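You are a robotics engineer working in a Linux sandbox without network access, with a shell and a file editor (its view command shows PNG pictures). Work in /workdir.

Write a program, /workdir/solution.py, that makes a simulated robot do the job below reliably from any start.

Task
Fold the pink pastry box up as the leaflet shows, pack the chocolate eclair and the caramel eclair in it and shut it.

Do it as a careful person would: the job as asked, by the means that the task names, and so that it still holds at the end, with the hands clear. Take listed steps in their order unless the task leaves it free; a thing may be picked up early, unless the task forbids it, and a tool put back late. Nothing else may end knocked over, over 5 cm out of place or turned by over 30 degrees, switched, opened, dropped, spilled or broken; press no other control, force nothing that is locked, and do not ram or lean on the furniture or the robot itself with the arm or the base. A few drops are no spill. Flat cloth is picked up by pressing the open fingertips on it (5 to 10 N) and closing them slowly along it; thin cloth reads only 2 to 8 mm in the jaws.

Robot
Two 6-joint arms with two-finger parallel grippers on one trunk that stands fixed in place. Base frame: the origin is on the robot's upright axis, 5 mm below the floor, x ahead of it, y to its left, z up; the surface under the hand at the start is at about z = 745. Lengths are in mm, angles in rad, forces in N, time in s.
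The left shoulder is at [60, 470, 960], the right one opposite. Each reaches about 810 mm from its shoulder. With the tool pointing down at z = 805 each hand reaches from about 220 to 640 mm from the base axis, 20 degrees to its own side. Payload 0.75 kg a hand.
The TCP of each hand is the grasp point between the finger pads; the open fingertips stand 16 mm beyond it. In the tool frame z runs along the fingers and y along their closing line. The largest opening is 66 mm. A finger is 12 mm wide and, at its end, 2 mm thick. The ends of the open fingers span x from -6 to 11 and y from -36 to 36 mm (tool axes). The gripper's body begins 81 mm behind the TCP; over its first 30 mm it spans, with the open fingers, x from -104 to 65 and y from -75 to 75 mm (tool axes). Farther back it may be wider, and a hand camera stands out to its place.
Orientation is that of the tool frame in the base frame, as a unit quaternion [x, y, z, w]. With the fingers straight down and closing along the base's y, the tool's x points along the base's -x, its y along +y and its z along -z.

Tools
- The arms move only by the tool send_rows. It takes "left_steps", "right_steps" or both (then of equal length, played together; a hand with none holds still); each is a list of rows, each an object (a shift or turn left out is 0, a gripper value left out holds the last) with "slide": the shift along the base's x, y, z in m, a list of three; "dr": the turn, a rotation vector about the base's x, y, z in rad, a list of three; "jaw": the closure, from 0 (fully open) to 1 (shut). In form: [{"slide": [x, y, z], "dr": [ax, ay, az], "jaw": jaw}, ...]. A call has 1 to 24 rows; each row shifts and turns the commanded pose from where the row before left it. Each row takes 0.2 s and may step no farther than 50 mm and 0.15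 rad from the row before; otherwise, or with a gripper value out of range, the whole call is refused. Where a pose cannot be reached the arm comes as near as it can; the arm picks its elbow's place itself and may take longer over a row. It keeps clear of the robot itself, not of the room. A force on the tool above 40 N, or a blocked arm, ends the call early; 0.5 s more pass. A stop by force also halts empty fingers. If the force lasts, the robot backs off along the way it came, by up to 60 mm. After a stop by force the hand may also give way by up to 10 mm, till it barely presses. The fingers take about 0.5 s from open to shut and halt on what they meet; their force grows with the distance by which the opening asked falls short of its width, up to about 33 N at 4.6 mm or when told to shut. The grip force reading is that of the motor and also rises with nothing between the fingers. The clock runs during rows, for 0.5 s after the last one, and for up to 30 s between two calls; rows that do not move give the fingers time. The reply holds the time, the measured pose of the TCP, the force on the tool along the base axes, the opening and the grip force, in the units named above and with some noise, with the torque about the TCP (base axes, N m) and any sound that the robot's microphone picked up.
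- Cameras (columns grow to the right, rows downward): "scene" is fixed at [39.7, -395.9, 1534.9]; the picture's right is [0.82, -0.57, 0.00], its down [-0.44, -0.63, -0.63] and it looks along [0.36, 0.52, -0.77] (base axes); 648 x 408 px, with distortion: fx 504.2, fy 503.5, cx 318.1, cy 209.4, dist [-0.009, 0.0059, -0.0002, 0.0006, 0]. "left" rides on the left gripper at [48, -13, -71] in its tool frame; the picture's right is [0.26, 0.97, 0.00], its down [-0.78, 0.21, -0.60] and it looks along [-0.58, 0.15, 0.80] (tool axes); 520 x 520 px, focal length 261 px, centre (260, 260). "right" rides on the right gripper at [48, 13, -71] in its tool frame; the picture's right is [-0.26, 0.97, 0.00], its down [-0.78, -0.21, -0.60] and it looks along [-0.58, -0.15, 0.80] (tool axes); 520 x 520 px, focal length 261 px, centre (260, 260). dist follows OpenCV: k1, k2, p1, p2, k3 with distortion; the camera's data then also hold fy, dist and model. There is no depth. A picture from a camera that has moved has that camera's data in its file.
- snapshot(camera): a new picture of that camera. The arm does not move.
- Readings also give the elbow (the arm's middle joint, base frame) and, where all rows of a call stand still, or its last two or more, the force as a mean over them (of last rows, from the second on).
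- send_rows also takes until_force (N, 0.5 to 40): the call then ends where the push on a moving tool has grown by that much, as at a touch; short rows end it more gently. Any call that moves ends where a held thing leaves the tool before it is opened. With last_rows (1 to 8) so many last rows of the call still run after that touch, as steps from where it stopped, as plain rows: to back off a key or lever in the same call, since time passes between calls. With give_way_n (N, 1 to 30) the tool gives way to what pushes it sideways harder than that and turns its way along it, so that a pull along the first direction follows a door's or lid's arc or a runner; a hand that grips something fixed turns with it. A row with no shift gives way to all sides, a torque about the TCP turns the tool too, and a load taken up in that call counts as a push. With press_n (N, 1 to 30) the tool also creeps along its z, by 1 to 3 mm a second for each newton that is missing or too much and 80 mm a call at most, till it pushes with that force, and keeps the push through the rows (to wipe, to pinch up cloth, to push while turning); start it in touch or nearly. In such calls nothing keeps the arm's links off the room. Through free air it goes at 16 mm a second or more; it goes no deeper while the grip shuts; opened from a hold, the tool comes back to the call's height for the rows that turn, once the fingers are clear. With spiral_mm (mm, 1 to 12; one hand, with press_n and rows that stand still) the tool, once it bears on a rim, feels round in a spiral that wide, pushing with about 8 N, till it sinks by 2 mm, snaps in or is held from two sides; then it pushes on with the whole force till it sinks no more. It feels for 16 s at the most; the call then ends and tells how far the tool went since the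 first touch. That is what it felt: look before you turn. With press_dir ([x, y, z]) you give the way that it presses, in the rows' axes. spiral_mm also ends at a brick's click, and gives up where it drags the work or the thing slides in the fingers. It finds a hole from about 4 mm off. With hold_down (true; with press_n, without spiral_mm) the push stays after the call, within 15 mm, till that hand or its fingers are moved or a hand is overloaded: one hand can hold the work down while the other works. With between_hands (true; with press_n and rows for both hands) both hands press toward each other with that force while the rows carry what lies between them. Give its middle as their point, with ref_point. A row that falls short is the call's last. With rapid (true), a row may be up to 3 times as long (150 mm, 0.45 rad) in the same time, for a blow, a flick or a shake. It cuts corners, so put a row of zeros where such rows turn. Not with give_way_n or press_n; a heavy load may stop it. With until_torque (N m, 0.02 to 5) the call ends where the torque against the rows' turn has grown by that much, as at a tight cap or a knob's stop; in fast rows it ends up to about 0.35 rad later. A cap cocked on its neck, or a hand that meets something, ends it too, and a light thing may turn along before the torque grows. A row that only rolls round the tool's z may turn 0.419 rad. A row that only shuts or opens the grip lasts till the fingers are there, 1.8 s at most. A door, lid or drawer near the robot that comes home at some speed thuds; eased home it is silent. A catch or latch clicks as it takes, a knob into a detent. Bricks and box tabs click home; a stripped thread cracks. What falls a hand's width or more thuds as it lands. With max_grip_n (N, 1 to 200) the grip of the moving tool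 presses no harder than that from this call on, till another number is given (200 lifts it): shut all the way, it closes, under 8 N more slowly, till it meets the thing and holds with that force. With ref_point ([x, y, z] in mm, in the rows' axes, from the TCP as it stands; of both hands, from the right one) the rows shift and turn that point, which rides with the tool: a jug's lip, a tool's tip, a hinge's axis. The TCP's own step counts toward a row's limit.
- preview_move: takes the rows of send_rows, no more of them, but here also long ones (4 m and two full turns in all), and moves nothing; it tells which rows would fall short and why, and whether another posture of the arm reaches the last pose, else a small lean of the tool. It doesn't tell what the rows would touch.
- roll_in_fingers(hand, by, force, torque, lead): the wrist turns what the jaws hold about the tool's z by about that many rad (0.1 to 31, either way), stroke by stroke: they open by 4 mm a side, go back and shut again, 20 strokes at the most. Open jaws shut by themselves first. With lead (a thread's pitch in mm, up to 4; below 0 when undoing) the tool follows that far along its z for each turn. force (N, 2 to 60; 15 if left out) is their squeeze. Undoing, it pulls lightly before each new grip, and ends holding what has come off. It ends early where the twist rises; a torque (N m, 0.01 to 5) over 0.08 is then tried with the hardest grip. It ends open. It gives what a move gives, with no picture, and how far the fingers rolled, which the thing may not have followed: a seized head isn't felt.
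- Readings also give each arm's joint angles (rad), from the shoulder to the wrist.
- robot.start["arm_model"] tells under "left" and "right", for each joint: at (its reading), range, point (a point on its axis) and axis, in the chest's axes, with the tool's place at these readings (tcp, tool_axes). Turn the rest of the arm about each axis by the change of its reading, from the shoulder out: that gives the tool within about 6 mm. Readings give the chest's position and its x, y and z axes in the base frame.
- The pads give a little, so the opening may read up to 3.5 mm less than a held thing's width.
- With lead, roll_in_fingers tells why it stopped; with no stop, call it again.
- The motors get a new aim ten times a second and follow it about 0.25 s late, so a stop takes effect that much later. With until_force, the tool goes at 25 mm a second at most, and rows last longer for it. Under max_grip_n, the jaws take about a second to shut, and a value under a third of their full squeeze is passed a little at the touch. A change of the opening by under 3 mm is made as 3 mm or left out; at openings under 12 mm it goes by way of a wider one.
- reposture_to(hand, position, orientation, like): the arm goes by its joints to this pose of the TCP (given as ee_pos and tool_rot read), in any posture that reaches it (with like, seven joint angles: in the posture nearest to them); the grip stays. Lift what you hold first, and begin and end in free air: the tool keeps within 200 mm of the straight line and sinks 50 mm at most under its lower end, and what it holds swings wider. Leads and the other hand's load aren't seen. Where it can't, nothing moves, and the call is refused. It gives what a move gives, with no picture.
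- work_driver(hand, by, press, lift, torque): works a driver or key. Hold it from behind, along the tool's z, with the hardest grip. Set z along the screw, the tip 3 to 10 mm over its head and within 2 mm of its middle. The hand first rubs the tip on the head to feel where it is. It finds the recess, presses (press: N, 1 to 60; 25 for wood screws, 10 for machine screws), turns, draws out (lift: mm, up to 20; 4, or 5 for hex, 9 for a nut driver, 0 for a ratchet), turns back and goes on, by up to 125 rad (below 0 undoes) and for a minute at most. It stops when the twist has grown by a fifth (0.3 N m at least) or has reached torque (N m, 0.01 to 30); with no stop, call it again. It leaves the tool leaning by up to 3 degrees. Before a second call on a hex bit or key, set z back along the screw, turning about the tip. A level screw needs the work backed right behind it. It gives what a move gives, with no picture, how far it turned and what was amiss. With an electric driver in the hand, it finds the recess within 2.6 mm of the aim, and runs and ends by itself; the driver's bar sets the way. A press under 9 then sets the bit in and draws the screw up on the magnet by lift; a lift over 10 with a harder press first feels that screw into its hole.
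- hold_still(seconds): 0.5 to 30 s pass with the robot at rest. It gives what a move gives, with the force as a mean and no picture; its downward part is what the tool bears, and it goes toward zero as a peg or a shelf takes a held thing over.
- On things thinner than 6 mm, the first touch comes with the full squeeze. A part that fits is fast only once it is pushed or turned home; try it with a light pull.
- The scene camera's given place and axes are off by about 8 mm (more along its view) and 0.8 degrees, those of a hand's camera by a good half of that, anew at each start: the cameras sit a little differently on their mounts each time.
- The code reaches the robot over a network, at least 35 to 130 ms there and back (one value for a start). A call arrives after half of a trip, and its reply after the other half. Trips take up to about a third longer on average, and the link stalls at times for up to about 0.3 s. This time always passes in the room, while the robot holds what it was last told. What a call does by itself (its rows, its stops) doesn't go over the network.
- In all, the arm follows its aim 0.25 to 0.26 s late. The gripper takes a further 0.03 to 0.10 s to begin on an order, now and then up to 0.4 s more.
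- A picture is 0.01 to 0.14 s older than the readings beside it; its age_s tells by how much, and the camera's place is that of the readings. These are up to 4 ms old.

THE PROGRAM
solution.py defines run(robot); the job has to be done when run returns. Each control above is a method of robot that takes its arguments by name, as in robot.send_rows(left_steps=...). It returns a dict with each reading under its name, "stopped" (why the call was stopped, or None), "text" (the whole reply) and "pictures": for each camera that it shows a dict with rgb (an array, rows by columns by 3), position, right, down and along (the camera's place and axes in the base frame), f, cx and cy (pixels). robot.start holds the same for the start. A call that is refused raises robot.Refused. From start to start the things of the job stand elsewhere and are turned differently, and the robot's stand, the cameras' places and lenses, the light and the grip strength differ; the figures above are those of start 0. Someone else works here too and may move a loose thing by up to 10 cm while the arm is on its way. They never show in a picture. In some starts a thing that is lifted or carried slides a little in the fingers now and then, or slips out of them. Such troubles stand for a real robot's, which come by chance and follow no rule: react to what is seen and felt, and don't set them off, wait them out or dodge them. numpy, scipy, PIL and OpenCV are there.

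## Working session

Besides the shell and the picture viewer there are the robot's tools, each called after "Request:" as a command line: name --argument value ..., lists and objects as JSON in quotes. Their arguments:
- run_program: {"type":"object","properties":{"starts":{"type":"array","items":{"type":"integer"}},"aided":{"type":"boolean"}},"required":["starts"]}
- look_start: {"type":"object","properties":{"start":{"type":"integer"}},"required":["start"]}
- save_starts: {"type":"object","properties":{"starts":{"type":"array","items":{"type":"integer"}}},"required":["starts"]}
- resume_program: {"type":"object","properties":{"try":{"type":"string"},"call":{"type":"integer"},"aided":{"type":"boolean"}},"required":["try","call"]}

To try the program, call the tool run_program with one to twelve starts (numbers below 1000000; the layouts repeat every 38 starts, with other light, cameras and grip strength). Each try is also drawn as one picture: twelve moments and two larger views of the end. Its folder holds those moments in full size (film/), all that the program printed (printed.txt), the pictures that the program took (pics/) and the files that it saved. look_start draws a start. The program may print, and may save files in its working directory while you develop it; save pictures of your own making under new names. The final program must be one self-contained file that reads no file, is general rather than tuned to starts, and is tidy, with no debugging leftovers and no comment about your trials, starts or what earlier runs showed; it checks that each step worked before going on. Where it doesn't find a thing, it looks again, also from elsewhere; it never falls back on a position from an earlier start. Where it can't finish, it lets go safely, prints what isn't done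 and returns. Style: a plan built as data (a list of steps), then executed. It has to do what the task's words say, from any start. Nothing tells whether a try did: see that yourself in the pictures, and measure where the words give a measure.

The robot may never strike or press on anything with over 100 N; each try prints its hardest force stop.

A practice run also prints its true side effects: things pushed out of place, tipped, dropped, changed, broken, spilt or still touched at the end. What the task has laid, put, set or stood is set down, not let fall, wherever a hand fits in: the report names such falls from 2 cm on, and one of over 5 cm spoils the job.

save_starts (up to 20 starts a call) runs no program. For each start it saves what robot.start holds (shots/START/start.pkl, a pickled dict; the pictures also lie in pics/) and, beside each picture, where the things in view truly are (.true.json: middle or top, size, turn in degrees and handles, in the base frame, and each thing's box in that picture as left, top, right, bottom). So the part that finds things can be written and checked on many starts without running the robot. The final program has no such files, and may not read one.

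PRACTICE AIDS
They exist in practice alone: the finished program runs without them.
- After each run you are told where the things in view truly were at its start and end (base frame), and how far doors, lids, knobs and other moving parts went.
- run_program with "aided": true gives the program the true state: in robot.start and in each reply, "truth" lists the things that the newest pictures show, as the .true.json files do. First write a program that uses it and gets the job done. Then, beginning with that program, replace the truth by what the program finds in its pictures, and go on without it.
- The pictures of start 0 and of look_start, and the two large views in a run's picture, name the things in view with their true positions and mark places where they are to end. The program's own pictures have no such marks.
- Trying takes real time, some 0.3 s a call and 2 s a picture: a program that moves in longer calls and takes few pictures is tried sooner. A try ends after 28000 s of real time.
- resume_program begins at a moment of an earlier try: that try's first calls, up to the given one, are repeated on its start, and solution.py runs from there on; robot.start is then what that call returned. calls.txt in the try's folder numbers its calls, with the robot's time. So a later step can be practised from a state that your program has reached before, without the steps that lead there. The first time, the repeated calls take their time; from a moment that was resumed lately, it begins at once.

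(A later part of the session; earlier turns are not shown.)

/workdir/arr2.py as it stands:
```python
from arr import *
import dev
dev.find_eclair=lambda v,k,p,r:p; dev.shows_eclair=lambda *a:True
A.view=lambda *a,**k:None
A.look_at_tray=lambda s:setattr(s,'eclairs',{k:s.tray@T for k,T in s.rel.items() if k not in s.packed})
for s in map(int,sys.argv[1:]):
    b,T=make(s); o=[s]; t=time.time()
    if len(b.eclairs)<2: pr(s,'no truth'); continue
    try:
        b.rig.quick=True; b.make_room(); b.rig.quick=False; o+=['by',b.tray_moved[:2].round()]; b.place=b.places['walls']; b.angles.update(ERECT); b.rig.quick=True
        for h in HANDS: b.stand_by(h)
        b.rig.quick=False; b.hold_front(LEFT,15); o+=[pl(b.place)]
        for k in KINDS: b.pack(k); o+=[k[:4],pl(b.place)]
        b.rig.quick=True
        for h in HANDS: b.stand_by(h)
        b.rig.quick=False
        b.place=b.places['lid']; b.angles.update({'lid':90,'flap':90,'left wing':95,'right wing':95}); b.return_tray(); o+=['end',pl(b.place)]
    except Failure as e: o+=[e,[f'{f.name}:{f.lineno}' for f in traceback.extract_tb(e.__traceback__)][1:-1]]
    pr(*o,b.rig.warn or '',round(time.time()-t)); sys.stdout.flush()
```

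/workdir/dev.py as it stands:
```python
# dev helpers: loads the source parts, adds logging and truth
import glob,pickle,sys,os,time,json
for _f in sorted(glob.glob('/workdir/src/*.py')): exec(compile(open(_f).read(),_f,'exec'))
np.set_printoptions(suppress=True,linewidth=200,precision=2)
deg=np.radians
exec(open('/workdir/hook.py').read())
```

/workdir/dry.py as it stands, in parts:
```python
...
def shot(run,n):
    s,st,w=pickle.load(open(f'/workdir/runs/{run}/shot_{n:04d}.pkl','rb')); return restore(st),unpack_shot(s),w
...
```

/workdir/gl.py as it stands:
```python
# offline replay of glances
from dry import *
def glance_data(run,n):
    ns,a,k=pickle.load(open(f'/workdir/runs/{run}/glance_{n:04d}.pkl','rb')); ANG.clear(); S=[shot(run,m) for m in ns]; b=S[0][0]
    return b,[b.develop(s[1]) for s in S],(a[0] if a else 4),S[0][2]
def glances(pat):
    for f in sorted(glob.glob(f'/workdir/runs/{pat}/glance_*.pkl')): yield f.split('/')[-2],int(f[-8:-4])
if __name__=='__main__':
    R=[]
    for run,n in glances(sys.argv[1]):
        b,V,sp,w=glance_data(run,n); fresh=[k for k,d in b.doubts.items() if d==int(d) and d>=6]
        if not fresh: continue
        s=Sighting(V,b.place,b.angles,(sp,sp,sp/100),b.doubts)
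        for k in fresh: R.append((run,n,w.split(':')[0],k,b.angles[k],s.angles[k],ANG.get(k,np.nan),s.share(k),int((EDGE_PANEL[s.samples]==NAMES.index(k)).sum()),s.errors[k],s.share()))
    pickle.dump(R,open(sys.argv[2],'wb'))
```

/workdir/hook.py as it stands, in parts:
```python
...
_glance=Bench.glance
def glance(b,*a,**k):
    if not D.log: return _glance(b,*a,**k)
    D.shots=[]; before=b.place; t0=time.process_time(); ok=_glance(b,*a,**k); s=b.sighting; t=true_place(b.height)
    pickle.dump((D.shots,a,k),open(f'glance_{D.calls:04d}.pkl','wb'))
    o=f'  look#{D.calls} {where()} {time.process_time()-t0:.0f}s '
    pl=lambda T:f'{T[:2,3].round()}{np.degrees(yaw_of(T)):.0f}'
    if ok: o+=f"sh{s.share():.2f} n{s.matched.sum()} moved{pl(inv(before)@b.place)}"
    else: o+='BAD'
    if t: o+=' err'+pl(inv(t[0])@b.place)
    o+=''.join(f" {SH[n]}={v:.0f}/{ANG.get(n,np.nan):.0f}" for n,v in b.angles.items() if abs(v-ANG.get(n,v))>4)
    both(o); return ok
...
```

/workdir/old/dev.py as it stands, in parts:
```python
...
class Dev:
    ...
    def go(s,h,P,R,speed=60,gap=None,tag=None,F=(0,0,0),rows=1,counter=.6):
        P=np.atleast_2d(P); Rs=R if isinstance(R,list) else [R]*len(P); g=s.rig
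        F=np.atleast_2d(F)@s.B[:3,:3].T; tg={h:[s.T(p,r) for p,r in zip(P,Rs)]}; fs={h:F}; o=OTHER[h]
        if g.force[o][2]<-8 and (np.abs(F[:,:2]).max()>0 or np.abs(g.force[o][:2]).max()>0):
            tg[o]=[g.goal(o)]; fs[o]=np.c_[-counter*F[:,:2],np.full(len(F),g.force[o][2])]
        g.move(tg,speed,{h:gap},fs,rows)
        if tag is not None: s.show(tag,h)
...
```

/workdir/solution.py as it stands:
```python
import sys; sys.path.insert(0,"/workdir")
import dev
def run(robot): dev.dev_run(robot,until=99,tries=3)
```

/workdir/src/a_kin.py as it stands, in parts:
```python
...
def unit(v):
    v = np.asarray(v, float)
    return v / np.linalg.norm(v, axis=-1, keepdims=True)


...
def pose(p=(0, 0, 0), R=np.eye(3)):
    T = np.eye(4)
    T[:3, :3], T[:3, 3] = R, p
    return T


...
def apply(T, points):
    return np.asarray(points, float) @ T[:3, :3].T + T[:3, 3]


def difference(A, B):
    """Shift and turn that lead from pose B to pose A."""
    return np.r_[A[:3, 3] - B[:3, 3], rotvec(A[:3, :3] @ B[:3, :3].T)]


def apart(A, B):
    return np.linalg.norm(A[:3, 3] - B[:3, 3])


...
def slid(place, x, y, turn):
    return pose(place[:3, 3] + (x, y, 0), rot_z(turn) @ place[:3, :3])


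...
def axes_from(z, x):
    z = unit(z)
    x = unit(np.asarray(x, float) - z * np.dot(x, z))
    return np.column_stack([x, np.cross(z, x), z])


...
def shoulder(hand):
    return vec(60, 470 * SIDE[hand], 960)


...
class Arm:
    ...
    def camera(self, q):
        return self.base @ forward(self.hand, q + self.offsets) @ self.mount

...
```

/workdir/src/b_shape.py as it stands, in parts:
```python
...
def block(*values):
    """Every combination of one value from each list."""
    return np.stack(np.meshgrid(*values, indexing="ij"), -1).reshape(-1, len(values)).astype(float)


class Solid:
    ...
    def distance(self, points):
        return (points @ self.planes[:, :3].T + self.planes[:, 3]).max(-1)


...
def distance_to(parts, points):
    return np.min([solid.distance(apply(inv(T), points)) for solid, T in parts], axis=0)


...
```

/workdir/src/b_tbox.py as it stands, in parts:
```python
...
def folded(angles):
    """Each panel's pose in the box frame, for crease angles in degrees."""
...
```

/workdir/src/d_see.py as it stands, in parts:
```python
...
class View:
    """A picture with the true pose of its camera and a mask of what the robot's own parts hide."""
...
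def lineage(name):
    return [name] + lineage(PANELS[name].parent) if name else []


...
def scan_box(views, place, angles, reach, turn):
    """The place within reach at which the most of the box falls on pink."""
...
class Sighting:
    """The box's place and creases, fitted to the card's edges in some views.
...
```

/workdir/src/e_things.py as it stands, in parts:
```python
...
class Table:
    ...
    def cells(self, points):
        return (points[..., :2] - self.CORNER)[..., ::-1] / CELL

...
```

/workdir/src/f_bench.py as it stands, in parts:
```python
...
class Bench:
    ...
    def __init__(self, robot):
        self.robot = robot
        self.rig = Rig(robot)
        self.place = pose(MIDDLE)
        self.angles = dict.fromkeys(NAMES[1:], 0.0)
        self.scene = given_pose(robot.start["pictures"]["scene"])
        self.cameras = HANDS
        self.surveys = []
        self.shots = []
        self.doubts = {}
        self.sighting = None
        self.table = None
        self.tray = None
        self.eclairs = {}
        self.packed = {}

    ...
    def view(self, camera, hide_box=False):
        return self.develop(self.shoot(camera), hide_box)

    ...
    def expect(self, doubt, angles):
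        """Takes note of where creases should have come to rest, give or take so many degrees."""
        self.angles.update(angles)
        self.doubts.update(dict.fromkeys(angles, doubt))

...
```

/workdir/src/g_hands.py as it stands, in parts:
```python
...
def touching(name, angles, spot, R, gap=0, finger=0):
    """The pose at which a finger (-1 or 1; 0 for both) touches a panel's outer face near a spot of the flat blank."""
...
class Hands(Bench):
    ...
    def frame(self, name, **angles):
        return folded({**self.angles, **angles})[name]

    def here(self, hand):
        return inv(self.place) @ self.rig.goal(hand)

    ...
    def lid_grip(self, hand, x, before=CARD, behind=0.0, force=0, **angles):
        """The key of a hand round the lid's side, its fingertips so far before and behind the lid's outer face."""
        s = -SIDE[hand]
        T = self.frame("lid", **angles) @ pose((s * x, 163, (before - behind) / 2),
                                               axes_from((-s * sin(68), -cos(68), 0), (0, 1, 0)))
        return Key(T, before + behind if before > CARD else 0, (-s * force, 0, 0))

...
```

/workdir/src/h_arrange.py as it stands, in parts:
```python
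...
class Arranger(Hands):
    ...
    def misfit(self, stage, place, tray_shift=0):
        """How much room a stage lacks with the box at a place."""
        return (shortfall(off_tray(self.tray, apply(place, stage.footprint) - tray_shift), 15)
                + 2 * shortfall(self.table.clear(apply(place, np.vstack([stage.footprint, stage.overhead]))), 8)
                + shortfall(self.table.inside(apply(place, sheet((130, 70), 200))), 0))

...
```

```bash
cd /workdir && cat > sub2.py <<'E'
import glob,re
def sub(old,new):
    """whitespace-insensitive replace of one occurrence over src"""
    pat=re.compile(r'\s+'.join(map(re.escape,old.split())))
    hits=[(f,m) for f in glob.glob('/workdir/src/*.py') for m in pat.finditer(open(f).read())]
    assert len(hits)==1,(old,len(hits))
    f,m=hits[0]; s=open(f).read(); open(f,'w').write(s[:m.start()]+new+s[m.end():])
E
python - <<'E'
from sub2 import sub
sub('''heapq.heappush(routes, (length + spans[route[-1], i] + spans[i, 1], length + spans[route[-1], i], route + [i]))''',
'''so_far = length + spans[route[-1], i]
            heapq.heappush(routes, (so_far + spans[i, 1], so_far, route + [i]))''')
sub('''change = q - self.aim[hand] + np.linalg.solve(J.T @ J + 25 * np.eye(6), GIVE * (force - self.force[hand]) @ J[:3])''',
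'''give = np.linalg.solve(J.T @ J + 25 * np.eye(6), GIVE * (force - self.force[hand]) @ J[:3])
        change = q - self.aim[hand] + give''')
sub('''lengths[-1].append(max(np.linalg.norm(step[:3])''','''lengths[-1].append(max(1e-3, np.linalg.norm(step[:3])''')
sub('''/ 5, 1e-3))''','''/ 5))''')
sub('''moments = np.interp(np.linspace(0, marks[-1], max(rows, int(np.ceil(marks[-1]))) + 1)[1:], marks, range(len(marks)))''',
'''rows = max(rows, int(np.ceil(marks[-1])))
        moments = np.interp(np.linspace(0, marks[-1], rows + 1)[1:], marks, range(len(marks)))''')
sub('''PINK + 0.04) & seen[:, :-12] & seen[:, 12:] & (drop > 7)''','''PINK + 0.04) & seen[:, :-12] & seen[:, 12:]''')
sub('''& (drop >= np.roll(drop, 1, 1))''','''& (drop > 7) & (drop >= np.roll(drop, 1, 1))''')
sub('''T, moves = frames[NAMES.index(name)], np.array([name in lineage(other) for other in NAMES])[EDGE_PANEL[samples]]
 J[:, column] = np.radians(np.cross(points - apply(T, PANELS[name].pivot), slopes) @ T[:3, :3] @ PANELS[name].axis) * moves''',
'''T, panel = frames[NAMES.index(name)], PANELS[name]
            moves = np.array([name in lineage(other) for other in NAMES])[EDGE_PANEL[samples]]
            J[:, column] = np.radians(np.cross(points - apply(T, panel.pivot), slopes) @ T[:3, :3] @ panel.axis) * moves''')
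sub('''ground = block(np.arange(0, 720, CELL), np.arange(0, 1400, CELL), (0,)).reshape(180, 350, 3) + (*self.CORNER, height)''',
'''ground = block(*map(range, self.SHAPE), (0,)).reshape(*self.SHAPE, 3) * CELL + (*self.CORNER, height)''')
sub('''CORNER = vec(120, -700)''','''CORNER, SHAPE = vec(120, -700), (180, 350)''')
sub('''np.ones((180, 350), bool)
 columns, rows = np.clip(self.cells(points).round().astype(int), 0, (349, 179)).T''','''np.ones(self.SHAPE, bool)
        columns, rows = np.clip(self.cells(points).round().astype(int), 0, np.flip(self.SHAPE) - 1).T''')
sub('''(-10, 45, 140, 150), (10, 35, -80, 110), (10, 25, -140, 80), (60, 15, -40, 170)),''','''(-10, 45, 140, 150),
             (10, 35, -80, 110), (10, 25, -140, 80), (60, 15, -40, 170)),''')
sub('''(10, 45, -150, 110), (-40, 30, 10, 90), (10, 40, 80, 90), (-25, 50, 140, 130)))''','''(10, 45, -150, 110),
             (-40, 30, 10, 90), (10, 40, 80, 90), (-25, 50, 140, 130)))''')
sub('''parts = [(STAND, np.eye(4))] + [(PANELS[name].solid, self.place @ T) for name, T in folded(self.angles).items() if hide_box]''',
'''parts = [(STAND, np.eye(4))]
        if hide_box:
            parts += [(PANELS[name].solid, self.place @ T) for name, T in folded(self.angles).items()]''')
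sub('''return View(picture, self.rig.arms[camera].camera(readings[camera][0]) if camera in HANDS else self.scene, parts)''',
'''return View(picture, self.camera_pose(camera, readings), parts)''')
sub('''def develop(self, shot''','''def camera_pose(self, camera, readings):
        return self.rig.arms[camera].camera(readings[camera][0]) if camera in HANDS else self.scene

    def develop(self, shot''')
sub('''apart(self.rig.arms[hand].camera(readings[hand][0]) @ M''','''apart(self.camera_pose(hand, readings) @ M''')
sub('''records.append((shot[0], shot[2], inv(view.T) @ sighting.seen_at[0], np.linalg.cholesky(np.linalg.inv(doubt)).T))''',
'''weight = np.linalg.cholesky(np.linalg.inv(doubt)).T
                records.append((shot[0], shot[2], inv(view.T) @ sighting.seen_at[0], weight))''')
sub('''[weight @ difference(inv(self.rig.arms[hand].camera(readings[hand][0]) @ M)''','''[weight @ difference(inv(self.camera_pose(hand, readings) @ M)''')
sub('''fit = least_squares(misses, least_squares(misses, start, x_scale="jac").x, loss="soft_l1", x_scale="jac", max_nfev=25)''',
'''rough = least_squares(misses, start, x_scale="jac")
        fit = least_squares(misses, rough.x, loss="soft_l1", x_scale="jac", max_nfev=25)''')
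sub('''moved = Sighting(views, scan_box(views, self.place, self.angles, 120, 0.7), self.angles, (6, 6, 0.06), self.doubts)''',
'''elsewhere = scan_box(views, self.place, self.angles, 120, 0.7)
            moved = Sighting(views, elsewhere, self.angles, (6, 6, 0.06), self.doubts)''')
sub('''near, far = (middle, far) if min(distance_to(parts, card).min(), panel.solid.distance(points).min()) < 0 else (near, middle)''',
'''room = min(distance_to(parts, card).min(), panel.solid.distance(points).min())
        near, far = (middle, far) if room < 0 else (near, middle)''')
sub('''tracks[other] = [Key(self.here(other), None, (-0.6 * key.force[0], -0.6 * key.force[1], self.rig.force[other][2])) for key in keys]''',
'''T, press = self.here(other), self.rig.force[other][2]
            tracks[other] = [Key(T, None, (-0.6 * key.force[0], -0.6 * key.force[1], press)) for key in keys]''')
sub('''T = self.frame("lid", **angles) @ pose((s * x, 163, (before - behind) / 2), axes_from((-s * sin(68), -cos(68), 0), (0, 1, 0)))''',
'''R = axes_from((-s * sin(68), -cos(68), 0), (0, 1, 0))
        T = self.frame("lid", **angles) @ pose((s * x, 163, (before - behind) / 2), R)''')
sub('''x = 73.5 + 33 * cos(angle) + 1.5 * sin(angle)
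 return self.lid_grip(hand, x, 1.5 + 33 * sin(angle) - 1.5 * cos(angle), np.interp(x, (45, 60), (2, 13)), force)''',
'''x, before = 73.5 + 33 * cos(angle) + 1.5 * sin(angle), 1.5 + 33 * sin(angle) - 1.5 * cos(angle)
                return self.lid_grip(hand, x, before, np.interp(x, (45, 60), (2, 13)), force)''')
sub('''self.go(hand, *(self.lid_grip(hand, *station) for station in ((43, 15, 3), (48, 32, 5), (55, 54, 12), (110, 54, 12))), speed=50)''',
'''stations = (43, 15, 3), (48, 32, 5), (55, 54, 12), (110, 54, 12)
            self.go(hand, *(self.lid_grip(hand, *station) for station in stations), speed=50)''')
sub('''- 535, 0) + np.maximum(300''','''- 535, 0)
            + np.maximum(300''')
sub('''grips.append((abs(tilt - 12) + abs(along) / 3 - 5 * room + 10 * T[:3, 0] @ unit(T[:3, 3] - shoulder(RIGHT)), T))''',
'''strain = abs(tilt - 12) + abs(along) / 3 + 10 * T[:3, 0] @ unit(T[:3, 3] - shoulder(RIGHT))
            grips.append((strain - 5 * room, T))''')
sub('''self.go(RIGHT, *(at((x, 0, z), R) for x, z in ((100, 22), (88 - stroke, 22), (105 - stroke, 25), (105 - stroke, 80))), speed=40)''',
'''stations = (100, 22), (88 - stroke, 22), (105 - stroke, 25), (105 - stroke, 80)
            self.go(RIGHT, *(at((x, 0, z), R) for x, z in stations), speed=40)''')
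sub('''choices += [(np.linalg.norm((a[0] + b[0]) / 2 - BALANCE) - min(np.linalg.norm(a[0] - b[0]), 220), {LEFT: a, RIGHT: b})
 for a in holds[LEFT] for b in holds[RIGHT] if min(T[1, :3] @ (a[0] - b[0]) for T in (self.place, stop)) > 90]''',
'''for left, right in product(holds[LEFT], holds[RIGHT]):
            middle, span = (left[0] + right[0]) / 2, left[0] - right[0]
            if min(T[1, :3] @ span for T in (self.place, stop)) > 90:
                cost = np.linalg.norm(middle - BALANCE) - min(np.linalg.norm(span), 220)
                choices.append((cost, {LEFT: left, RIGHT: right}))''')
sub('''from collections import namedtuple''','''from collections import namedtuple
from itertools import product''')
sub('''self.expect(12, {"back": 85, "lid": -24, "left wing": 8, "right wing": 0, "left back ear": -15, "right back ear": -15})''',
'''self.expect(12, {"back": 85, "lid": -24, "left wing": 8, "right wing": 0,
                         "left back ear": -15, "right back ear": -15})''')
sub('''return Key(touching(name, angles, (s * 114, 84 if wall == "back" else -84), R), 0, force * folded(angles)[name][:3, 2])''',
'''T = touching(name, angles, (s * 114, 84 if wall == "back" else -84), R)
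            return Key(T, 0, force * folded(angles)[name][:3, 2])''')
sub('''(1, 165, 45, 55, 58, -2, 1.5), y=-24, speed=30)''','''(1, 165, 45, 55, 58, -2, 1.5),
                y=-24, speed=30)''')
sub('''return Key(self.frame(name, **{name: a}) @ pose((*spot, CARD / 2), axes_from((*pointing, 0), (*camera_side, 0))), gap)
 start, rest''','''return Key(self.frame(name, **{name: a}) @ grip, gap)

        grip = pose((*spot, CARD / 2), axes_from((*pointing, 0), (*camera_side, 0)))
        start, rest''')
sub('''T = touching("lid", {}, (5, 167.5), R, gap, 1) if flap is None else touching("flap", {"flap": flap}, (5, 206.1 + out), R, gap, -1)''',
'''if flap is None:
            T = touching("lid", {}, (5, 167.5), R, gap, 1)
        else:
            T = touching("flap", {"flap": flap}, (5, 206.1 + out), R, gap, -1)''')
sub('''for T in sorted((slid(self.eclairs[kind], 0, 0, turn) for turn in (0, np.pi)), key=lambda''','''either_way = [slid(self.eclairs[kind], 0, 0, turn) for turn in (0, np.pi)]
        for T in sorted(either_way, key=lambda''')
sub('''places = [place for place in places if apart(place, self.place) > 22 and self.misfit(STAGES["wings"], place) < 8]''',
'''places = [T for T in places if apart(T, self.place) > 22 and self.misfit(STAGES["wings"], T) < 8]''')
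E
python wrapfmt.py; python ideal.py; python arr2.py 1 19; grep -n "self.sighting" src/*.py
```

```text
back [37.74 30.33 11.62] 0.22 3 {}
walls [18.94 65.22 12.53] 0.23 7 {}
wings [36.55 97.9 32.61] 0.2 4 {}
lid [35.73 19.62 15.56] 0.23 4 {}
1 by [50 -110] [395 95]-92 choc [352 0]-90 cara [352 0]-90 end [386 120]-92 8
19 by [40 -190] [395 95]-92 choc [352 0]-90 cara [352 0]-90 end [390 220]-92 7
src/f_bench.py:27:        self.sighting = None
src/f_bench.py:193:        self.sighting, self.place, self.angles = seen, seen.place, seen.angles
```

```bash
cd /workdir && python - <<'E'
from sub2 import sub
sub('''self.sighting = None self.table''','''self.table''')
sub('''self.sighting, self.place, self.angles = seen, seen.place''','''self.place, self.angles = seen.place''')
s=open('hook.py').read()
s=s.replace("s=b.sighting;","s=D.seen;").replace("def glance(b,*a,**k):","_tr=Sighting.trusted\ndef _trusted(s): D.seen=s; return _tr(s)\nSighting.trusted=_trusted\ndef glance(b,*a,**k):")
open('hook.py','w').write(s)
E
grep -n "sighting" hook.py dev.py gl.py ov.py | head; cat src/*.py > solution.py; python - <<'E'
import ast,re
s=open('/workdir/solution.py').read(); t=ast.parse(s)
st={n.attr for n in ast.walk(t) if isinstance(n,ast.Attribute) and isinstance(n.ctx,ast.Store)}
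ld={n.attr for n in ast.walk(t) if isinstance(n,ast.Attribute) and isinstance(n.ctx,ast.Load)}
nl={n.id for n in ast.walk(t) if isinstance(n,ast.Name) and isinstance(n.ctx,ast.Load)}
print('attrs never read',st-ld)
print('defs never used',[n.name for n in ast.walk(t) if isinstance(n,ast.FunctionDef) and n.name not in ld|nl])
for f in ast.walk(t):
    if isinstance(f,ast.FunctionDef):
        a={n.id for n in ast.walk(f) if isinstance(n,ast.Name) and isinstance(n.ctx,ast.Store)}|{n.arg for n in ast.walk(f) if isinstance(n,ast.arg)}
        b={n.id for n in ast.walk(f) if isinstance(n,ast.Name) and isinstance(n.ctx,ast.Load)}
        if a-b-{'_'}: print(f.name,a-b)
import builtins,solution
allst={n.id for n in ast.walk(t) if isinstance(n,ast.Name) and isinstance(n.ctx,ast.Store)}|{n.arg for n in ast.walk(t) if isinstance(n,ast.arg)}|{n.name for n in ast.walk(t) if isinstance(n,ast.FunctionDef)}
print('undefined',nl-allst-set(dir(builtins))-set(dir(solution)), len(s.split('\n')))
E
cp -r src old/src_070
```

```text
hook.py:20:    v={k:x for k,x in vars(b).items() if k not in('robot','rig','sighting')+(('shots','table','surveys') if light else ())}
attrs never read {'__doc__', 'corners'}
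defs never used []
side_keys {'self'}
undefined set() 2320
```

Request:
run_program --starts '[228,229,230,231,232,233,234,235,236,237,238,239]'

```text
start 228: the program ran to its end; ended at 1007 s after 526 calls; force stops 0; side effects: none; picture: runs/070_start228/film.png
truly, at the start (base frame, mm): pink pastry box middle [343.0, 103.0, 737.0], turned -110.0 degrees; chocolate eclair middle [477.0, -175.0, 752.0], turned -70.0 degrees; pink pastry box inside top [347.0, 102.0, 739.0], turned -110.0 degrees; caramel eclair middle [407.0, -204.0, 752.0], turned -66.0 degrees; white eclair tray middle [442.0, -190.0, 740.0], turned -158.0 degrees; pink pastry box right inner wall middle [285.0, -58.0, 737.0], turned to -0.0 degrees (shut 90.0, open 0.0); pink pastry box right back ear middle [382.0, -19.0, 737.0], turned to 0.0 degrees (shut 90.0, open 0.0); pink pastry box right lid wing middle [460.0, -37.0, 737.0], turned to 0.0 degrees (shut 90.0, open 0.0); pink pastry box right wall top middle [295.0, -30.0, 737.0], turned to -0.0 degrees (shut 90.0, open 0.0); pink pastry box right outer wall middle [306.0, -1.0, 737.0], turned to -0.0 degrees (shut 90.0, open 0.0); pink pastry box front wall middle [269.0, 130.0, 737.0], turned to 0.0 degrees (shut 90.0, open 0.0); pink pastry box left front ear middle [305.0, 226.0, 737.0], turned to -0.0 degrees (shut 90.0, open 0.0); pink pastry box left outer wall middle [381.0, 208.0, 737.0], turned to -0.0 degrees (shut 90.0, open 0.0); pink pastry box left wall top middle [392.0, 237.0, 737.0], turned to -0.0 degrees (shut 90.0, open 0.0); pink pastry box back wall middle [418.0, 76.0, 737.0], turned to -0.0 degrees (shut 90.0, open 0.0); pink pastry box left back ear middle [451.0, 173.0, 737.0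], turned to 0.0 degrees (shut 90.0, open 0.0)
truly, at the end (base frame, mm): pink pastry box right wall top middle [382.0, -85.0, 792.0], turned to 90.3 degrees (shut 90.0, open 0.0); pink pastry box right outer wall middle [382.0, -89.0, 765.0], turned to 89.5 degrees (shut 90.0, open 0.0); pink pastry box right lid wing middle [382.0, -76.0, 770.0], turned to 94.9 degrees (shut 90.0, open 0.0); pink pastry box right inner wall middle [382.0, -82.0, 765.0], turned to 89.0 degrees (shut 90.0, open 0.0); white eclair tray middle [455.0, -209.0, 740.0], turned -157.0 degrees; pink pastry box lid middle [382.0, -5.0, 790.0], turned to 91.5 degrees (shut 90.0, open 0.0); pink pastry box left wall top middle [381.0, 75.0, 792.0], turned to 88.7 degrees (shut 90.0, open 0.0); pink pastry box front wall middle [329.0, -6.0, 764.0], turned to 89.3 degrees (shut 90.0, open 0.0); pink pastry box tuck flap middle [332.0, -6.0, 763.0], turned to 88.0 degrees (shut 90.0, open 0.0); pink pastry box left outer wall middle [381.0, 78.0, 765.0], turned to 89.5 degrees (shut 90.0, open 0.0); pink pastry box left inner wall middle [381.0, 71.0, 766.0], turned to 90.6 degrees (shut 90.0, open 0.0); pink pastry box left lid wing middle [382.0, 66.0, 770.0], turned to 93.6 degrees (shut 90.0, open 0.0); pink pastry box back wall middle [432.0, -5.0, 765.0], turned to 91.2 degrees (shut 90.0, open 0.0)
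truly, parts that move: pink pastry box right inner wall turns from 90 (shut) to 0 (open) degrees: -0 at the start, -0 to 109.3 on the way, 89 at the end; pink pastry box right back ear turns from 90 (shut) to 0 (open) degrees: 0 at the start, -40 to 157.3 on the way, 89.4 at the end; pink pastry box right lid wing turns from 90 (shut) to 0 (open) degrees: 0 at the start, 0 to 172 on the way, 94.9 at the end; pink pastry box right wall top turns from 90 (shut) to 0 (open) degrees: -0 at the start, -0.1 to 92.2 on the way, 90.3 at the end; pink pastry box right outer wall turns from 90 (shut) to 0 (open) degrees: -0 at the start, -0 to 90.5 on the way, 89.5 at the end; pink pastry box front wall turns from 90 (shut) to 0 (open) degrees: 0 at the start, 0 to 89.9 on the way, 89.3 at the end; pink pastry box left front ear turns from 90 (shut) to 0 (open) degrees: -0 at the start, -0 to 153.6 on the way, 89.4 at the end; pink pastry box left outer wall turns from 90 (shut) to 0 (open) degrees: -0 at the start, -0 to 90.5 on the way, 89.5 at the end

start 229: the program ran to its end; ended at 1076 s after 561 calls; force stops 0; side effects: none; picture: runs/070_start229/film.png
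truly, at the start (base frame, mm): pink pastry box middle [324.0, 128.0, 742.0], turned -29.0 degrees; chocolate eclair middle [481.0, -62.0, 757.0], turned -23.0 degrees; pink pastry box inside top [326.0, 132.0, 743.0], turned -29.0 degrees; caramel eclair middle [453.0, -132.0, 757.0], turned -19.0 degrees; pink pastry box right front ear middle [376.0, 11.0, 742.0], turned to -0.0 degrees (shut 90.0, open 0.0); white eclair tray middle [467.0, -97.0, 744.0], turned -111.0 degrees; pink pastry box back wall middle [362.0, 197.0, 742.0], turned to -0.0 degrees (shut 90.0, open 0.0); pink pastry box left back ear middle [272.0, 245.0, 742.0], turned to 0.0 degrees (shut 90.0, open 0.0); pink pastry box left outer wall middle [227.0, 182.0, 742.0], turned to -0.0 degrees (shut 90.0, open 0.0); pink pastry box left wall top middle [200.0, 197.0, 742.0], turned to -0.0 degrees (shut 90.0, open 0.0); pink pastry box front wall middle [286.0, 59.0, 742.0], turned to 0.0 degrees (shut 90.0, open 0.0); pink pastry box lid middle [400.0, 265.0, 742.0], turned to -0.0 degrees (shut 90.0, open 0.0); pink pastry box left front ear middle [197.0, 110.0, 742.0], turned to -0.0 degrees (shut 90.0, open 0.0); pink pastry box left lid wing middle [319.0, 310.0, 742.0], turned to 0.0 degrees (shut 90.0, open 0.0); pink pastry box left inner wall middle [173.0, 211.0, 742.0], turned to -0.0 degrees (shut 90.0, open 0.0); pink pastry box right back ear middle [451.0, 146.0, 742.0], turned to 0.0 degrees (shut 90.0, open 0.0)
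truly, at the end (base frame, mm): pink pastry box left wall top middle [411.0, 201.0, 797.0], turned to 88.7 degrees (shut 90.0, open 0.0); pink pastry box left lid wing middle [411.0, 192.0, 775.0], turned to 92.7 degrees (shut 90.0, open 0.0); pink pastry box left outer wall middle [411.0, 205.0, 770.0], turned to 89.5 degrees (shut 90.0, open 0.0); pink pastry box left inner wall middle [411.0, 198.0, 770.0], turned to 90.5 degrees (shut 90.0, open 0.0); pink pastry box lid middle [404.0, 121.0, 795.0], turned to 91.4 degrees (shut 90.0, open 0.0); pink pastry box front wall middle [352.0, 127.0, 769.0], turned to 89.3 degrees (shut 90.0, open 0.0); pink pastry box back wall middle [454.0, 117.0, 770.0], turned to 91.1 degrees (shut 90.0, open 0.0); white eclair tray middle [472.0, -94.0, 744.0], turned -114.0 degrees; pink pastry box right wall top middle [395.0, 42.0, 797.0], turned to 89.0 degrees (shut 90.0, open 0.0); pink pastry box right lid wing middle [397.0, 51.0, 775.0], turned to 94.3 degrees (shut 90.0, open 0.0); leaflet middle [593.0, 432.0, 873.0], turned -52.0 degrees; pink pastry box right inner wall middle [396.0, 45.0, 770.0], turned to 90.3 degrees (shut 90.0, open 0.0); pink pastry box right outer wall middle [395.0, 38.0, 770.0], turned to 89.5 degrees (shut 90.0, open 0.0)
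truly, parts that move: pink pastry box right front ear turns from 90 (shut) to 0 (open) degrees: -0 at the start, -2.9 to 156.7 on the way, 89.4 at the end; pink pastry box back wall turns from 90 (shut) to 0 (open) degrees: -0 at the start, -0 to 147.6 on the way, 91.1 at the end; pink pastry box left back ear turns from 90 (shut) to 0 (open) degrees: 0 at the start, -26.9 to 145.1 on the way, 89.4 at the end; pink pastry box left outer wall turns from 90 (shut) to 0 (open) degrees: -0 at the start, -0 to 90.6 on the way, 89.5 at the end; pink pastry box left wall top turns from 90 (shut) to 0 (open) degrees: -0 at the start, -0 to 89.6 on the way, 88.7 at the end; pink pastry box front wall turns from 90 (shut) to 0 (open) degrees: 0 at the start, 0 to 89.9 on the way, 89.3 at the end; pink pastry box lid turns from 90 (shut) to 0 (open) degrees: -0 at the start, -47.5 to 91.5 on the way, 91.4 at the end; pink pastry box left front ear turns from 90 (shut) to 0 (open) degrees: -0 at the start, -0 to 159.7 on the way, 89.4 at the end

start 230: the program ran to its end; ended at 1229 s after 614 calls; force stops 0; side effects: none; picture: runs/070_start230/film.png
truly, at the start (base frame, mm): pink pastry box middle [500.0, 240.0, 734.0], turned 51.0 degrees; chocolate eclair middle [527.0, -102.0, 750.0], turned 46.0 degrees; pink pastry box inside top [497.0, 243.0, 736.0], turned 51.0 degrees; caramel eclair middle [584.0, -152.0, 749.0], turned 50.0 degrees; pink pastry box left back ear middle [376.0, 210.0, 734.0], turned to 0.0 degrees (shut 90.0, open 0.0); pink pastry box left lid wing middle [321.0, 268.0, 734.0], turned to 0.0 degrees (shut 90.0, open 0.0); pink pastry box left outer wall middle [430.0, 154.0, 734.0], turned to -0.0 degrees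 (shut 90.0, open 0.0); pink pastry box left wall top middle [411.0, 130.0, 734.0], turned to -0.0 degrees (shut 90.0, open 0.0); pink pastry box left inner wall middle [392.0, 107.0, 734.0], turned to -0.0 degrees (shut 90.0, open 0.0); pink pastry box back wall middle [439.0, 290.0, 734.0], turned to -0.0 degrees (shut 90.0, open 0.0); pink pastry box lid middle [379.0, 339.0, 734.0], turned to -0.0 degrees (shut 90.0, open 0.0); small cake middle [560.0, -812.0, 768.0], turned -80.0 degrees; pink pastry box left front ear middle [496.0, 112.0, 734.0], turned to -0.0 degrees (shut 90.0, open 0.0); pink pastry box tuck flap middle [322.0, 386.0, 734.0], turned to -0.0 degrees (shut 90.0, open 0.0); pink pastry box front wall middle [561.0, 190.0, 734.0], turned to 0.0 degrees (shut 90.0, open 0.0); pink pastry box right back ear middle [505.0, 368.0, 734.0], turned to 0.0 degrees (shut 90.0, open 0.0)
truly, at the end (base frame, mm): pink pastry box right wall top middle [377.0, -86.0, 789.0], turned to 90.6 degrees (shut 90.0, open 0.0); pink pastry box right outer wall middle [377.0, -89.0, 762.0], turned to 89.5 degrees (shut 90.0, open 0.0); pink pastry box right lid wing middle [379.0, -76.0, 767.0], turned to 93.5 degrees (shut 90.0, open 0.0); pink pastry box right inner wall middle [378.0, -82.0, 763.0], turned to 88.7 degrees (shut 90.0, open 0.0); pink pastry box lid middle [381.0, -6.0, 787.0], turned to 91.5 degrees (shut 90.0, open 0.0); pink pastry box left wall top middle [385.0, 75.0, 789.0], turned to 89.3 degrees (shut 90.0, open 0.0); pink pastry box front wall middle [329.0, -3.0, 762.0], turned to 89.3 degrees (shut 90.0, open 0.0); pink pastry box tuck flap middle [332.0, -3.0, 761.0], turned to 88.0 degrees (shut 90.0, open 0.0); pink pastry box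 left outer wall middle [385.0, 78.0, 762.0], turned to 89.5 degrees (shut 90.0, open 0.0); pink pastry box left inner wall middle [384.0, 71.0, 763.0], turned to 89.9 degrees (shut 90.0, open 0.0); pink pastry box left lid wing middle [385.0, 65.0, 767.0], turned to 94.2 degrees (shut 90.0, open 0.0); pink pastry box back wall middle [432.0, -8.0, 762.0], turned to 91.2 degrees (shut 90.0, open 0.0); white eclair tray middle [558.0, -128.0, 737.0], turned -41.0 degrees
truly, parts that move: pink pastry box left back ear turns from 90 (shut) to 0 (open) degrees: 0 at the start, -29.5 to 144.5 on the way, 89.4 at the end; pink pastry box left lid wing turns from 90 (shut) to 0 (open) degrees: 0 at the start, -12.4 to 172 on the way, 94.2 at the end; pink pastry box left outer wall turns from 90 (shut) to 0 (open) degrees: -0 at the start, -0 to 90.5 on the way, 89.5 at the end; pink pastry box left wall top turns from 90 (shut) to 0 (open) degrees: -0 at the start, -0.1 to 93 on the way, 89.3 at the end; pink pastry box left inner wall turns from 90 (shut) to 0 (open) degrees: -0 at the start, -0 to 110.2 on the way, 89.9 at the end; pink pastry box back wall turns from 90 (shut) to 0 (open) degrees: -0 at the start, -0 to 148.8 on the way, 91.2 at the end; pink pastry box lid turns from 90 (shut) to 0 (open) degrees: -0 at the start, -47.3 to 91.5 on the way, 91.5 at the end; pink pastry box left front ear turns from 90 (shut) to 0 (open) degrees: -0 at the start, -0 to 158.2 on the way, 89.4 at the end

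start 231: the program ran to its end; ended at 890 s after 494 calls; force stops 0; side effects: eclair tray was pushed out of place; chocolate eclair was dropped, not set down; chocolate eclair was let fall 7 cm into its place; picture: runs/070_start231/film.png
truly, at the start (base frame, mm): pink pastry box middle [273.0, 233.0, 751.0], turned -72.0 degrees; chocolate eclair middle [525.0, -82.0, 766.0], turned -160.0 degrees; pink pastry box inside top [277.0, 234.0, 753.0], turned -72.0 degrees; caramel eclair middle [496.0, -12.0, 766.0], turned -156.0 degrees; pink pastry box left lid wing middle [395.0, 368.0, 751.0], turned to 0.0 degrees (shut 90.0, open 0.0); pink pastry box lid middle [422.0, 281.0, 751.0], turned to -0.0 degrees (shut 90.0, open 0.0); pink pastry box tuck flap middle [492.0, 303.0, 751.0], turned to -0.0 degrees (shut 90.0, open 0.0); pink pastry box left back ear middle [316.0, 354.0, 751.0], turned to 0.0 degrees (shut 90.0, open 0.0); pink pastry box back wall middle [349.0, 257.0, 751.0], turned to -0.0 degrees (shut 90.0, open 0.0); pink pastry box right inner wall middle [326.0, 69.0, 751.0], turned to -0.0 degrees (shut 90.0, open 0.0); pink pastry box right lid wing middle [451.0, 193.0, 751.0], turned to 0.0 degrees (shut 90.0, open 0.0); pink pastry box right wall top middle [317.0, 98.0, 751.0], turned to -0.0 degrees (shut 90.0, open 0.0); pink pastry box left outer wall middle [239.0, 338.0, 751.0], turned to -0.0 degrees (shut 90.0, open 0.0); pink pastry box left wall top middle [230.0, 368.0, 751.0], turned to -0.0 degrees (shut 90.0, open 0.0); pink pastry box right front ear middle [231.0, 112.0, 751.0], turned to -0.0 degrees (shut 90.0, open 0.0); pink pastry box right back ear middle [379.0, 159.0, 751.0], turned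 to 0.0 degrees (shut 90.0, open 0.0)
truly, at the end (base frame, mm): pink pastry box middle [324.0, 1.0, 751.0], turned -90.0 degrees; chocolate eclair middle [514.0, -224.0, 777.0], turned -75.0 degrees; pink pastry box inside top [328.0, 1.0, 753.0], turned -90.0 degrees; caramel eclair middle [495.0, -170.0, 766.0], turned -156.0 degrees; pink pastry box right lid wing middle [395.0, -91.0, 853.0], turned to 1.3 degrees (shut 90.0, open 0.0); pink pastry box right wall top middle [325.0, -79.0, 806.0], turned to 90.5 degrees (shut 90.0, open 0.0); pink pastry box tuck flap middle [422.0, 1.0, 921.0], turned to -0.2 degrees (shut 90.0, open 0.0); pink pastry box right outer wall middle [325.0, -83.0, 779.0], turned to 89.5 degrees (shut 90.0, open 0.0); pink pastry box right inner wall middle [325.0, -76.0, 779.0], turned to 88.8 degrees (shut 90.0, open 0.0); pink pastry box right front ear middle [296.0, -79.0, 777.0], turned to 89.4 degrees (shut 90.0, open 0.0); pink pastry box left lid wing middle [394.0, 93.0, 854.0], turned to 2.9 degrees (shut 90.0, open 0.0); pink pastry box lid middle [395.0, 1.0, 853.0], turned to -20.9 degrees (shut 90.0, open 0.0); pink pastry box left wall top middle [324.0, 81.0, 806.0], turned to 90.9 degrees (shut 90.0, open 0.0); pink pastry box left outer wall middle [324.0, 84.0, 779.0], turned to 89.5 degrees (shut 90.0, open 0.0); pink pastry box front wall middle [273.0, 1.0, 778.0], turned to 90.0 degrees (shut 90.0, open 0.0); pink pastry box left front ear middle [295.0, 81.0, 777.0], turned to 89.4 degrees (shut 90.0, open 0.0)
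truly, parts that move: pink pastry box left lid wing turns from 90 (shut) to 0 (open) degrees: 0 at the start, -12.2 to 46 on the way, 2.9 at the end; pink pastry box lid turns from 90 (shut) to 0 (open) degrees: -0 at the start, -49.4 to 6.5 on the way, -20.9 at the end; pink pastry box tuck flap turns from 90 (shut) to 0 (open) degrees: -0 at the start, -0.2 to -0 on the way, -0.2 at the end; pink pastry box left back ear turns from 90 (shut) to 0 (open) degrees: 0 at the start, -35.1 to 148.3 on the way, 89.4 at the end; pink pastry box back wall turns from 90 (shut) to 0 (open) degrees: -0 at the start, -0 to 150.2 on the way, 89.4 at the end; pink pastry box right inner wall turns from 90 (shut) to 0 (open) degrees: -0 at the start, -0 to 109.8 on the way, 88.8 at the end; pink pastry box right lid wing turns from 90 (shut) to 0 (open) degrees: 0 at the start, 0 to 1.6 on the way, 1.3 at the end; pink pastry box right wall top turns from 90 (shut) to 0 (open) degrees: -0 at the start, -0 to 98.3 on the way, 90.5 at the end
Could not pack the chocolate eclair: the chocolate eclair is not in the fingers.
Could not pack the chocolate eclair: the chocolate eclair cannot be made out.
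Could not pack the chocolate eclair: the chocolate eclair cannot be made out.
Not done: pack the chocolate eclair; pack the caramel eclair; fold the lid's left wing; fold the lid's right wing; set the right wing square; fold the tuck flap; lower the lid; press the lid shut; put the tray back; take the hands away.

start 232: the program ran to its end; ended at 962 s after 512 calls; force stops 0; side effects: none; picture: runs/070_start232/film.png
truly, at the start (base frame, mm): pink pastry box middle [327.0, -14.0, 735.0], turned -89.0 degrees; chocolate eclair middle [484.0, -293.0, 750.0], turned -145.0 degrees; pink pastry box inside top [331.0, -14.0, 737.0], turned -89.0 degrees; caramel eclair middle [437.0, -232.0, 750.0], turned -141.0 degrees; pink pastry box left outer wall middle [325.0, 97.0, 735.0], turned to -0.0 degrees (shut 90.0, open 0.0); pink pastry box left back ear middle [403.0, 90.0, 735.0], turned to 0.0 degrees (shut 90.0, open 0.0); pink pastry box left wall top middle [325.0, 128.0, 735.0], turned to -0.0 degrees (shut 90.0, open 0.0); pink pastry box back wall middle [406.0, -13.0, 735.0], turned to -0.0 degrees (shut 90.0, open 0.0); pink pastry box left front ear middle [248.0, 88.0, 735.0], turned to -0.0 degrees (shut 90.0, open 0.0); pink pastry box left inner wall middle [325.0, 158.0, 735.0], turned to -0.0 degrees (shut 90.0, open 0.0); pink pastry box front wall middle [248.0, -15.0, 735.0], turned to 0.0 degrees (shut 90.0, open 0.0); pink pastry box left lid wing middle [483.0, 80.0, 735.0], turned to 0.0 degrees (shut 90.0, open 0.0); pink pastry box lid middle [483.0, -12.0, 735.0], turned to -0.0 degrees (shut 90.0, open 0.0); white eclair tray middle [460.0, -262.0, 738.0], turned 127.0 degrees; pink pastry box right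 outer wall middle [328.0, -125.0, 735.0], turned to -0.0 degrees (shut 90.0, open 0.0); pink pastry box right back ear middle [406.0, -115.0, 735.0], turned to 0.0 degrees (shut 90.0, open 0.0)
truly, at the end (base frame, mm): pink pastry box right wall top middle [382.0, -81.0, 790.0], turned to 89.8 degrees (shut 90.0, open 0.0); pink pastry box right outer wall middle [382.0, -84.0, 763.0], turned to 89.5 degrees (shut 90.0, open 0.0); pink pastry box right lid wing middle [383.0, -72.0, 768.0], turned to 93.2 degrees (shut 90.0, open 0.0); pink pastry box right inner wall middle [382.0, -77.0, 764.0], turned to 89.4 degrees (shut 90.0, open 0.0); white eclair tray middle [460.0, -262.0, 738.0], turned 127.0 degrees; pink pastry box lid middle [383.0, -1.0, 788.0], turned to 91.5 degrees (shut 90.0, open 0.0); pink pastry box left wall top middle [383.0, 79.0, 790.0], turned to 86.5 degrees (shut 90.0, open 0.0); pink pastry box front wall middle [331.0, 0.0, 762.0], turned to 89.3 degrees (shut 90.0, open 0.0); pink pastry box tuck flap middle [334.0, 0.0, 762.0], turned to 88.0 degrees (shut 90.0, open 0.0); pink pastry box left outer wall middle [384.0, 83.0, 763.0], turned to 89.5 degrees (shut 90.0, open 0.0); pink pastry box left inner wall middle [383.0, 76.0, 764.0], turned to 92.7 degrees (shut 90.0, open 0.0); pink pastry box left lid wing middle [384.0, 70.0, 768.0], turned to 93.1 degrees (shut 90.0, open 0.0); pink pastry box back wall middle [434.0, -1.0, 763.0], turned to 91.2 degrees (shut 90.0, open 0.0)
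truly, parts that move: pink pastry box left outer wall turns from 90 (shut) to 0 (open) degrees: -0 at the start, -0 to 90.5 on the way, 89.5 at the end; pink pastry box left back ear turns from 90 (shut) to 0 (open) degrees: 0 at the start, -41.5 to 145.9 on the way, 89.4 at the end; pink pastry box left wall top turns from 90 (shut) to 0 (open) degrees: -0 at the start, -0 to 96.9 on the way, 86.5 at the end; pink pastry box back wall turns from 90 (shut) to 0 (open) degrees: -0 at the start, -0 to 151.8 on the way, 91.2 at the end; pink pastry box left front ear turns from 90 (shut) to 0 (open) degrees: -0 at the start, -0 to 157.4 on the way, 89.4 at the end; pink pastry box left inner wall turns from 90 (shut) to 0 (open) degrees: -0 at the start, -0 to 109.8 on the way, 92.7 at the end; pink pastry box front wall turns from 90 (shut) to 0 (open) degrees: 0 at the start, 0 to 90 on the way, 89.3 at the end; pink pastry box left lid wing turns from 90 (shut) to 0 (open) degrees: 0 at the start, -12 to 172 on the way, 93.1 at the end

start 233: the program ran to its end; ended at 1013 s after 530 calls; force stops 0; side effects: none; picture: runs/070_start233/film.png
truly, at the start (base frame, mm): pink pastry box middle [339.0, 80.0, 744.0], turned -56.0 degrees; chocolate eclair middle [392.0, -373.0, 759.0], turned 120.0 degrees; pink pastry box inside top [343.0, 82.0, 745.0], turned -56.0 degrees; caramel eclair middle [456.0, -332.0, 759.0], turned 124.0 degrees; white eclair tray middle [424.0, -352.0, 746.0], turned 32.0 degrees; pink pastry box right outer wall middle [401.0, -12.0, 744.0], turned to -0.0 degrees (shut 90.0, open 0.0); pink pastry box front wall middle [274.0, 37.0, 744.0], turned to 0.0 degrees (shut 90.0, open 0.0); pink pastry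 box back wall middle [405.0, 124.0, 744.0], turned to -0.0 degrees (shut 90.0, open 0.0); pink pastry box right front ear middle [332.0, -48.0, 744.0], turned to -0.0 degrees (shut 90.0, open 0.0); pink pastry box right back ear middle [461.0, 38.0, 744.0], turned to 0.0 degrees (shut 90.0, open 0.0); pink pastry box right wall top middle [418.0, -38.0, 744.0], turned to -0.0 degrees (shut 90.0, open 0.0); pink pastry box right inner wall middle [435.0, -63.0, 744.0], turned to -0.0 degrees (shut 90.0, open 0.0); pink pastry box left outer wall middle [278.0, 173.0, 744.0], turned to -0.0 degrees (shut 90.0, open 0.0); pink pastry box left front ear middle [218.0, 122.0, 744.0], turned to -0.0 degrees (shut 90.0, open 0.0); pink pastry box left back ear middle [347.0, 208.0, 744.0], turned to 0.0 degrees (shut 90.0, open 0.0); pink pastry box lid middle [470.0, 167.0, 744.0], turned to -0.0 degrees (shut 90.0, open 0.0)
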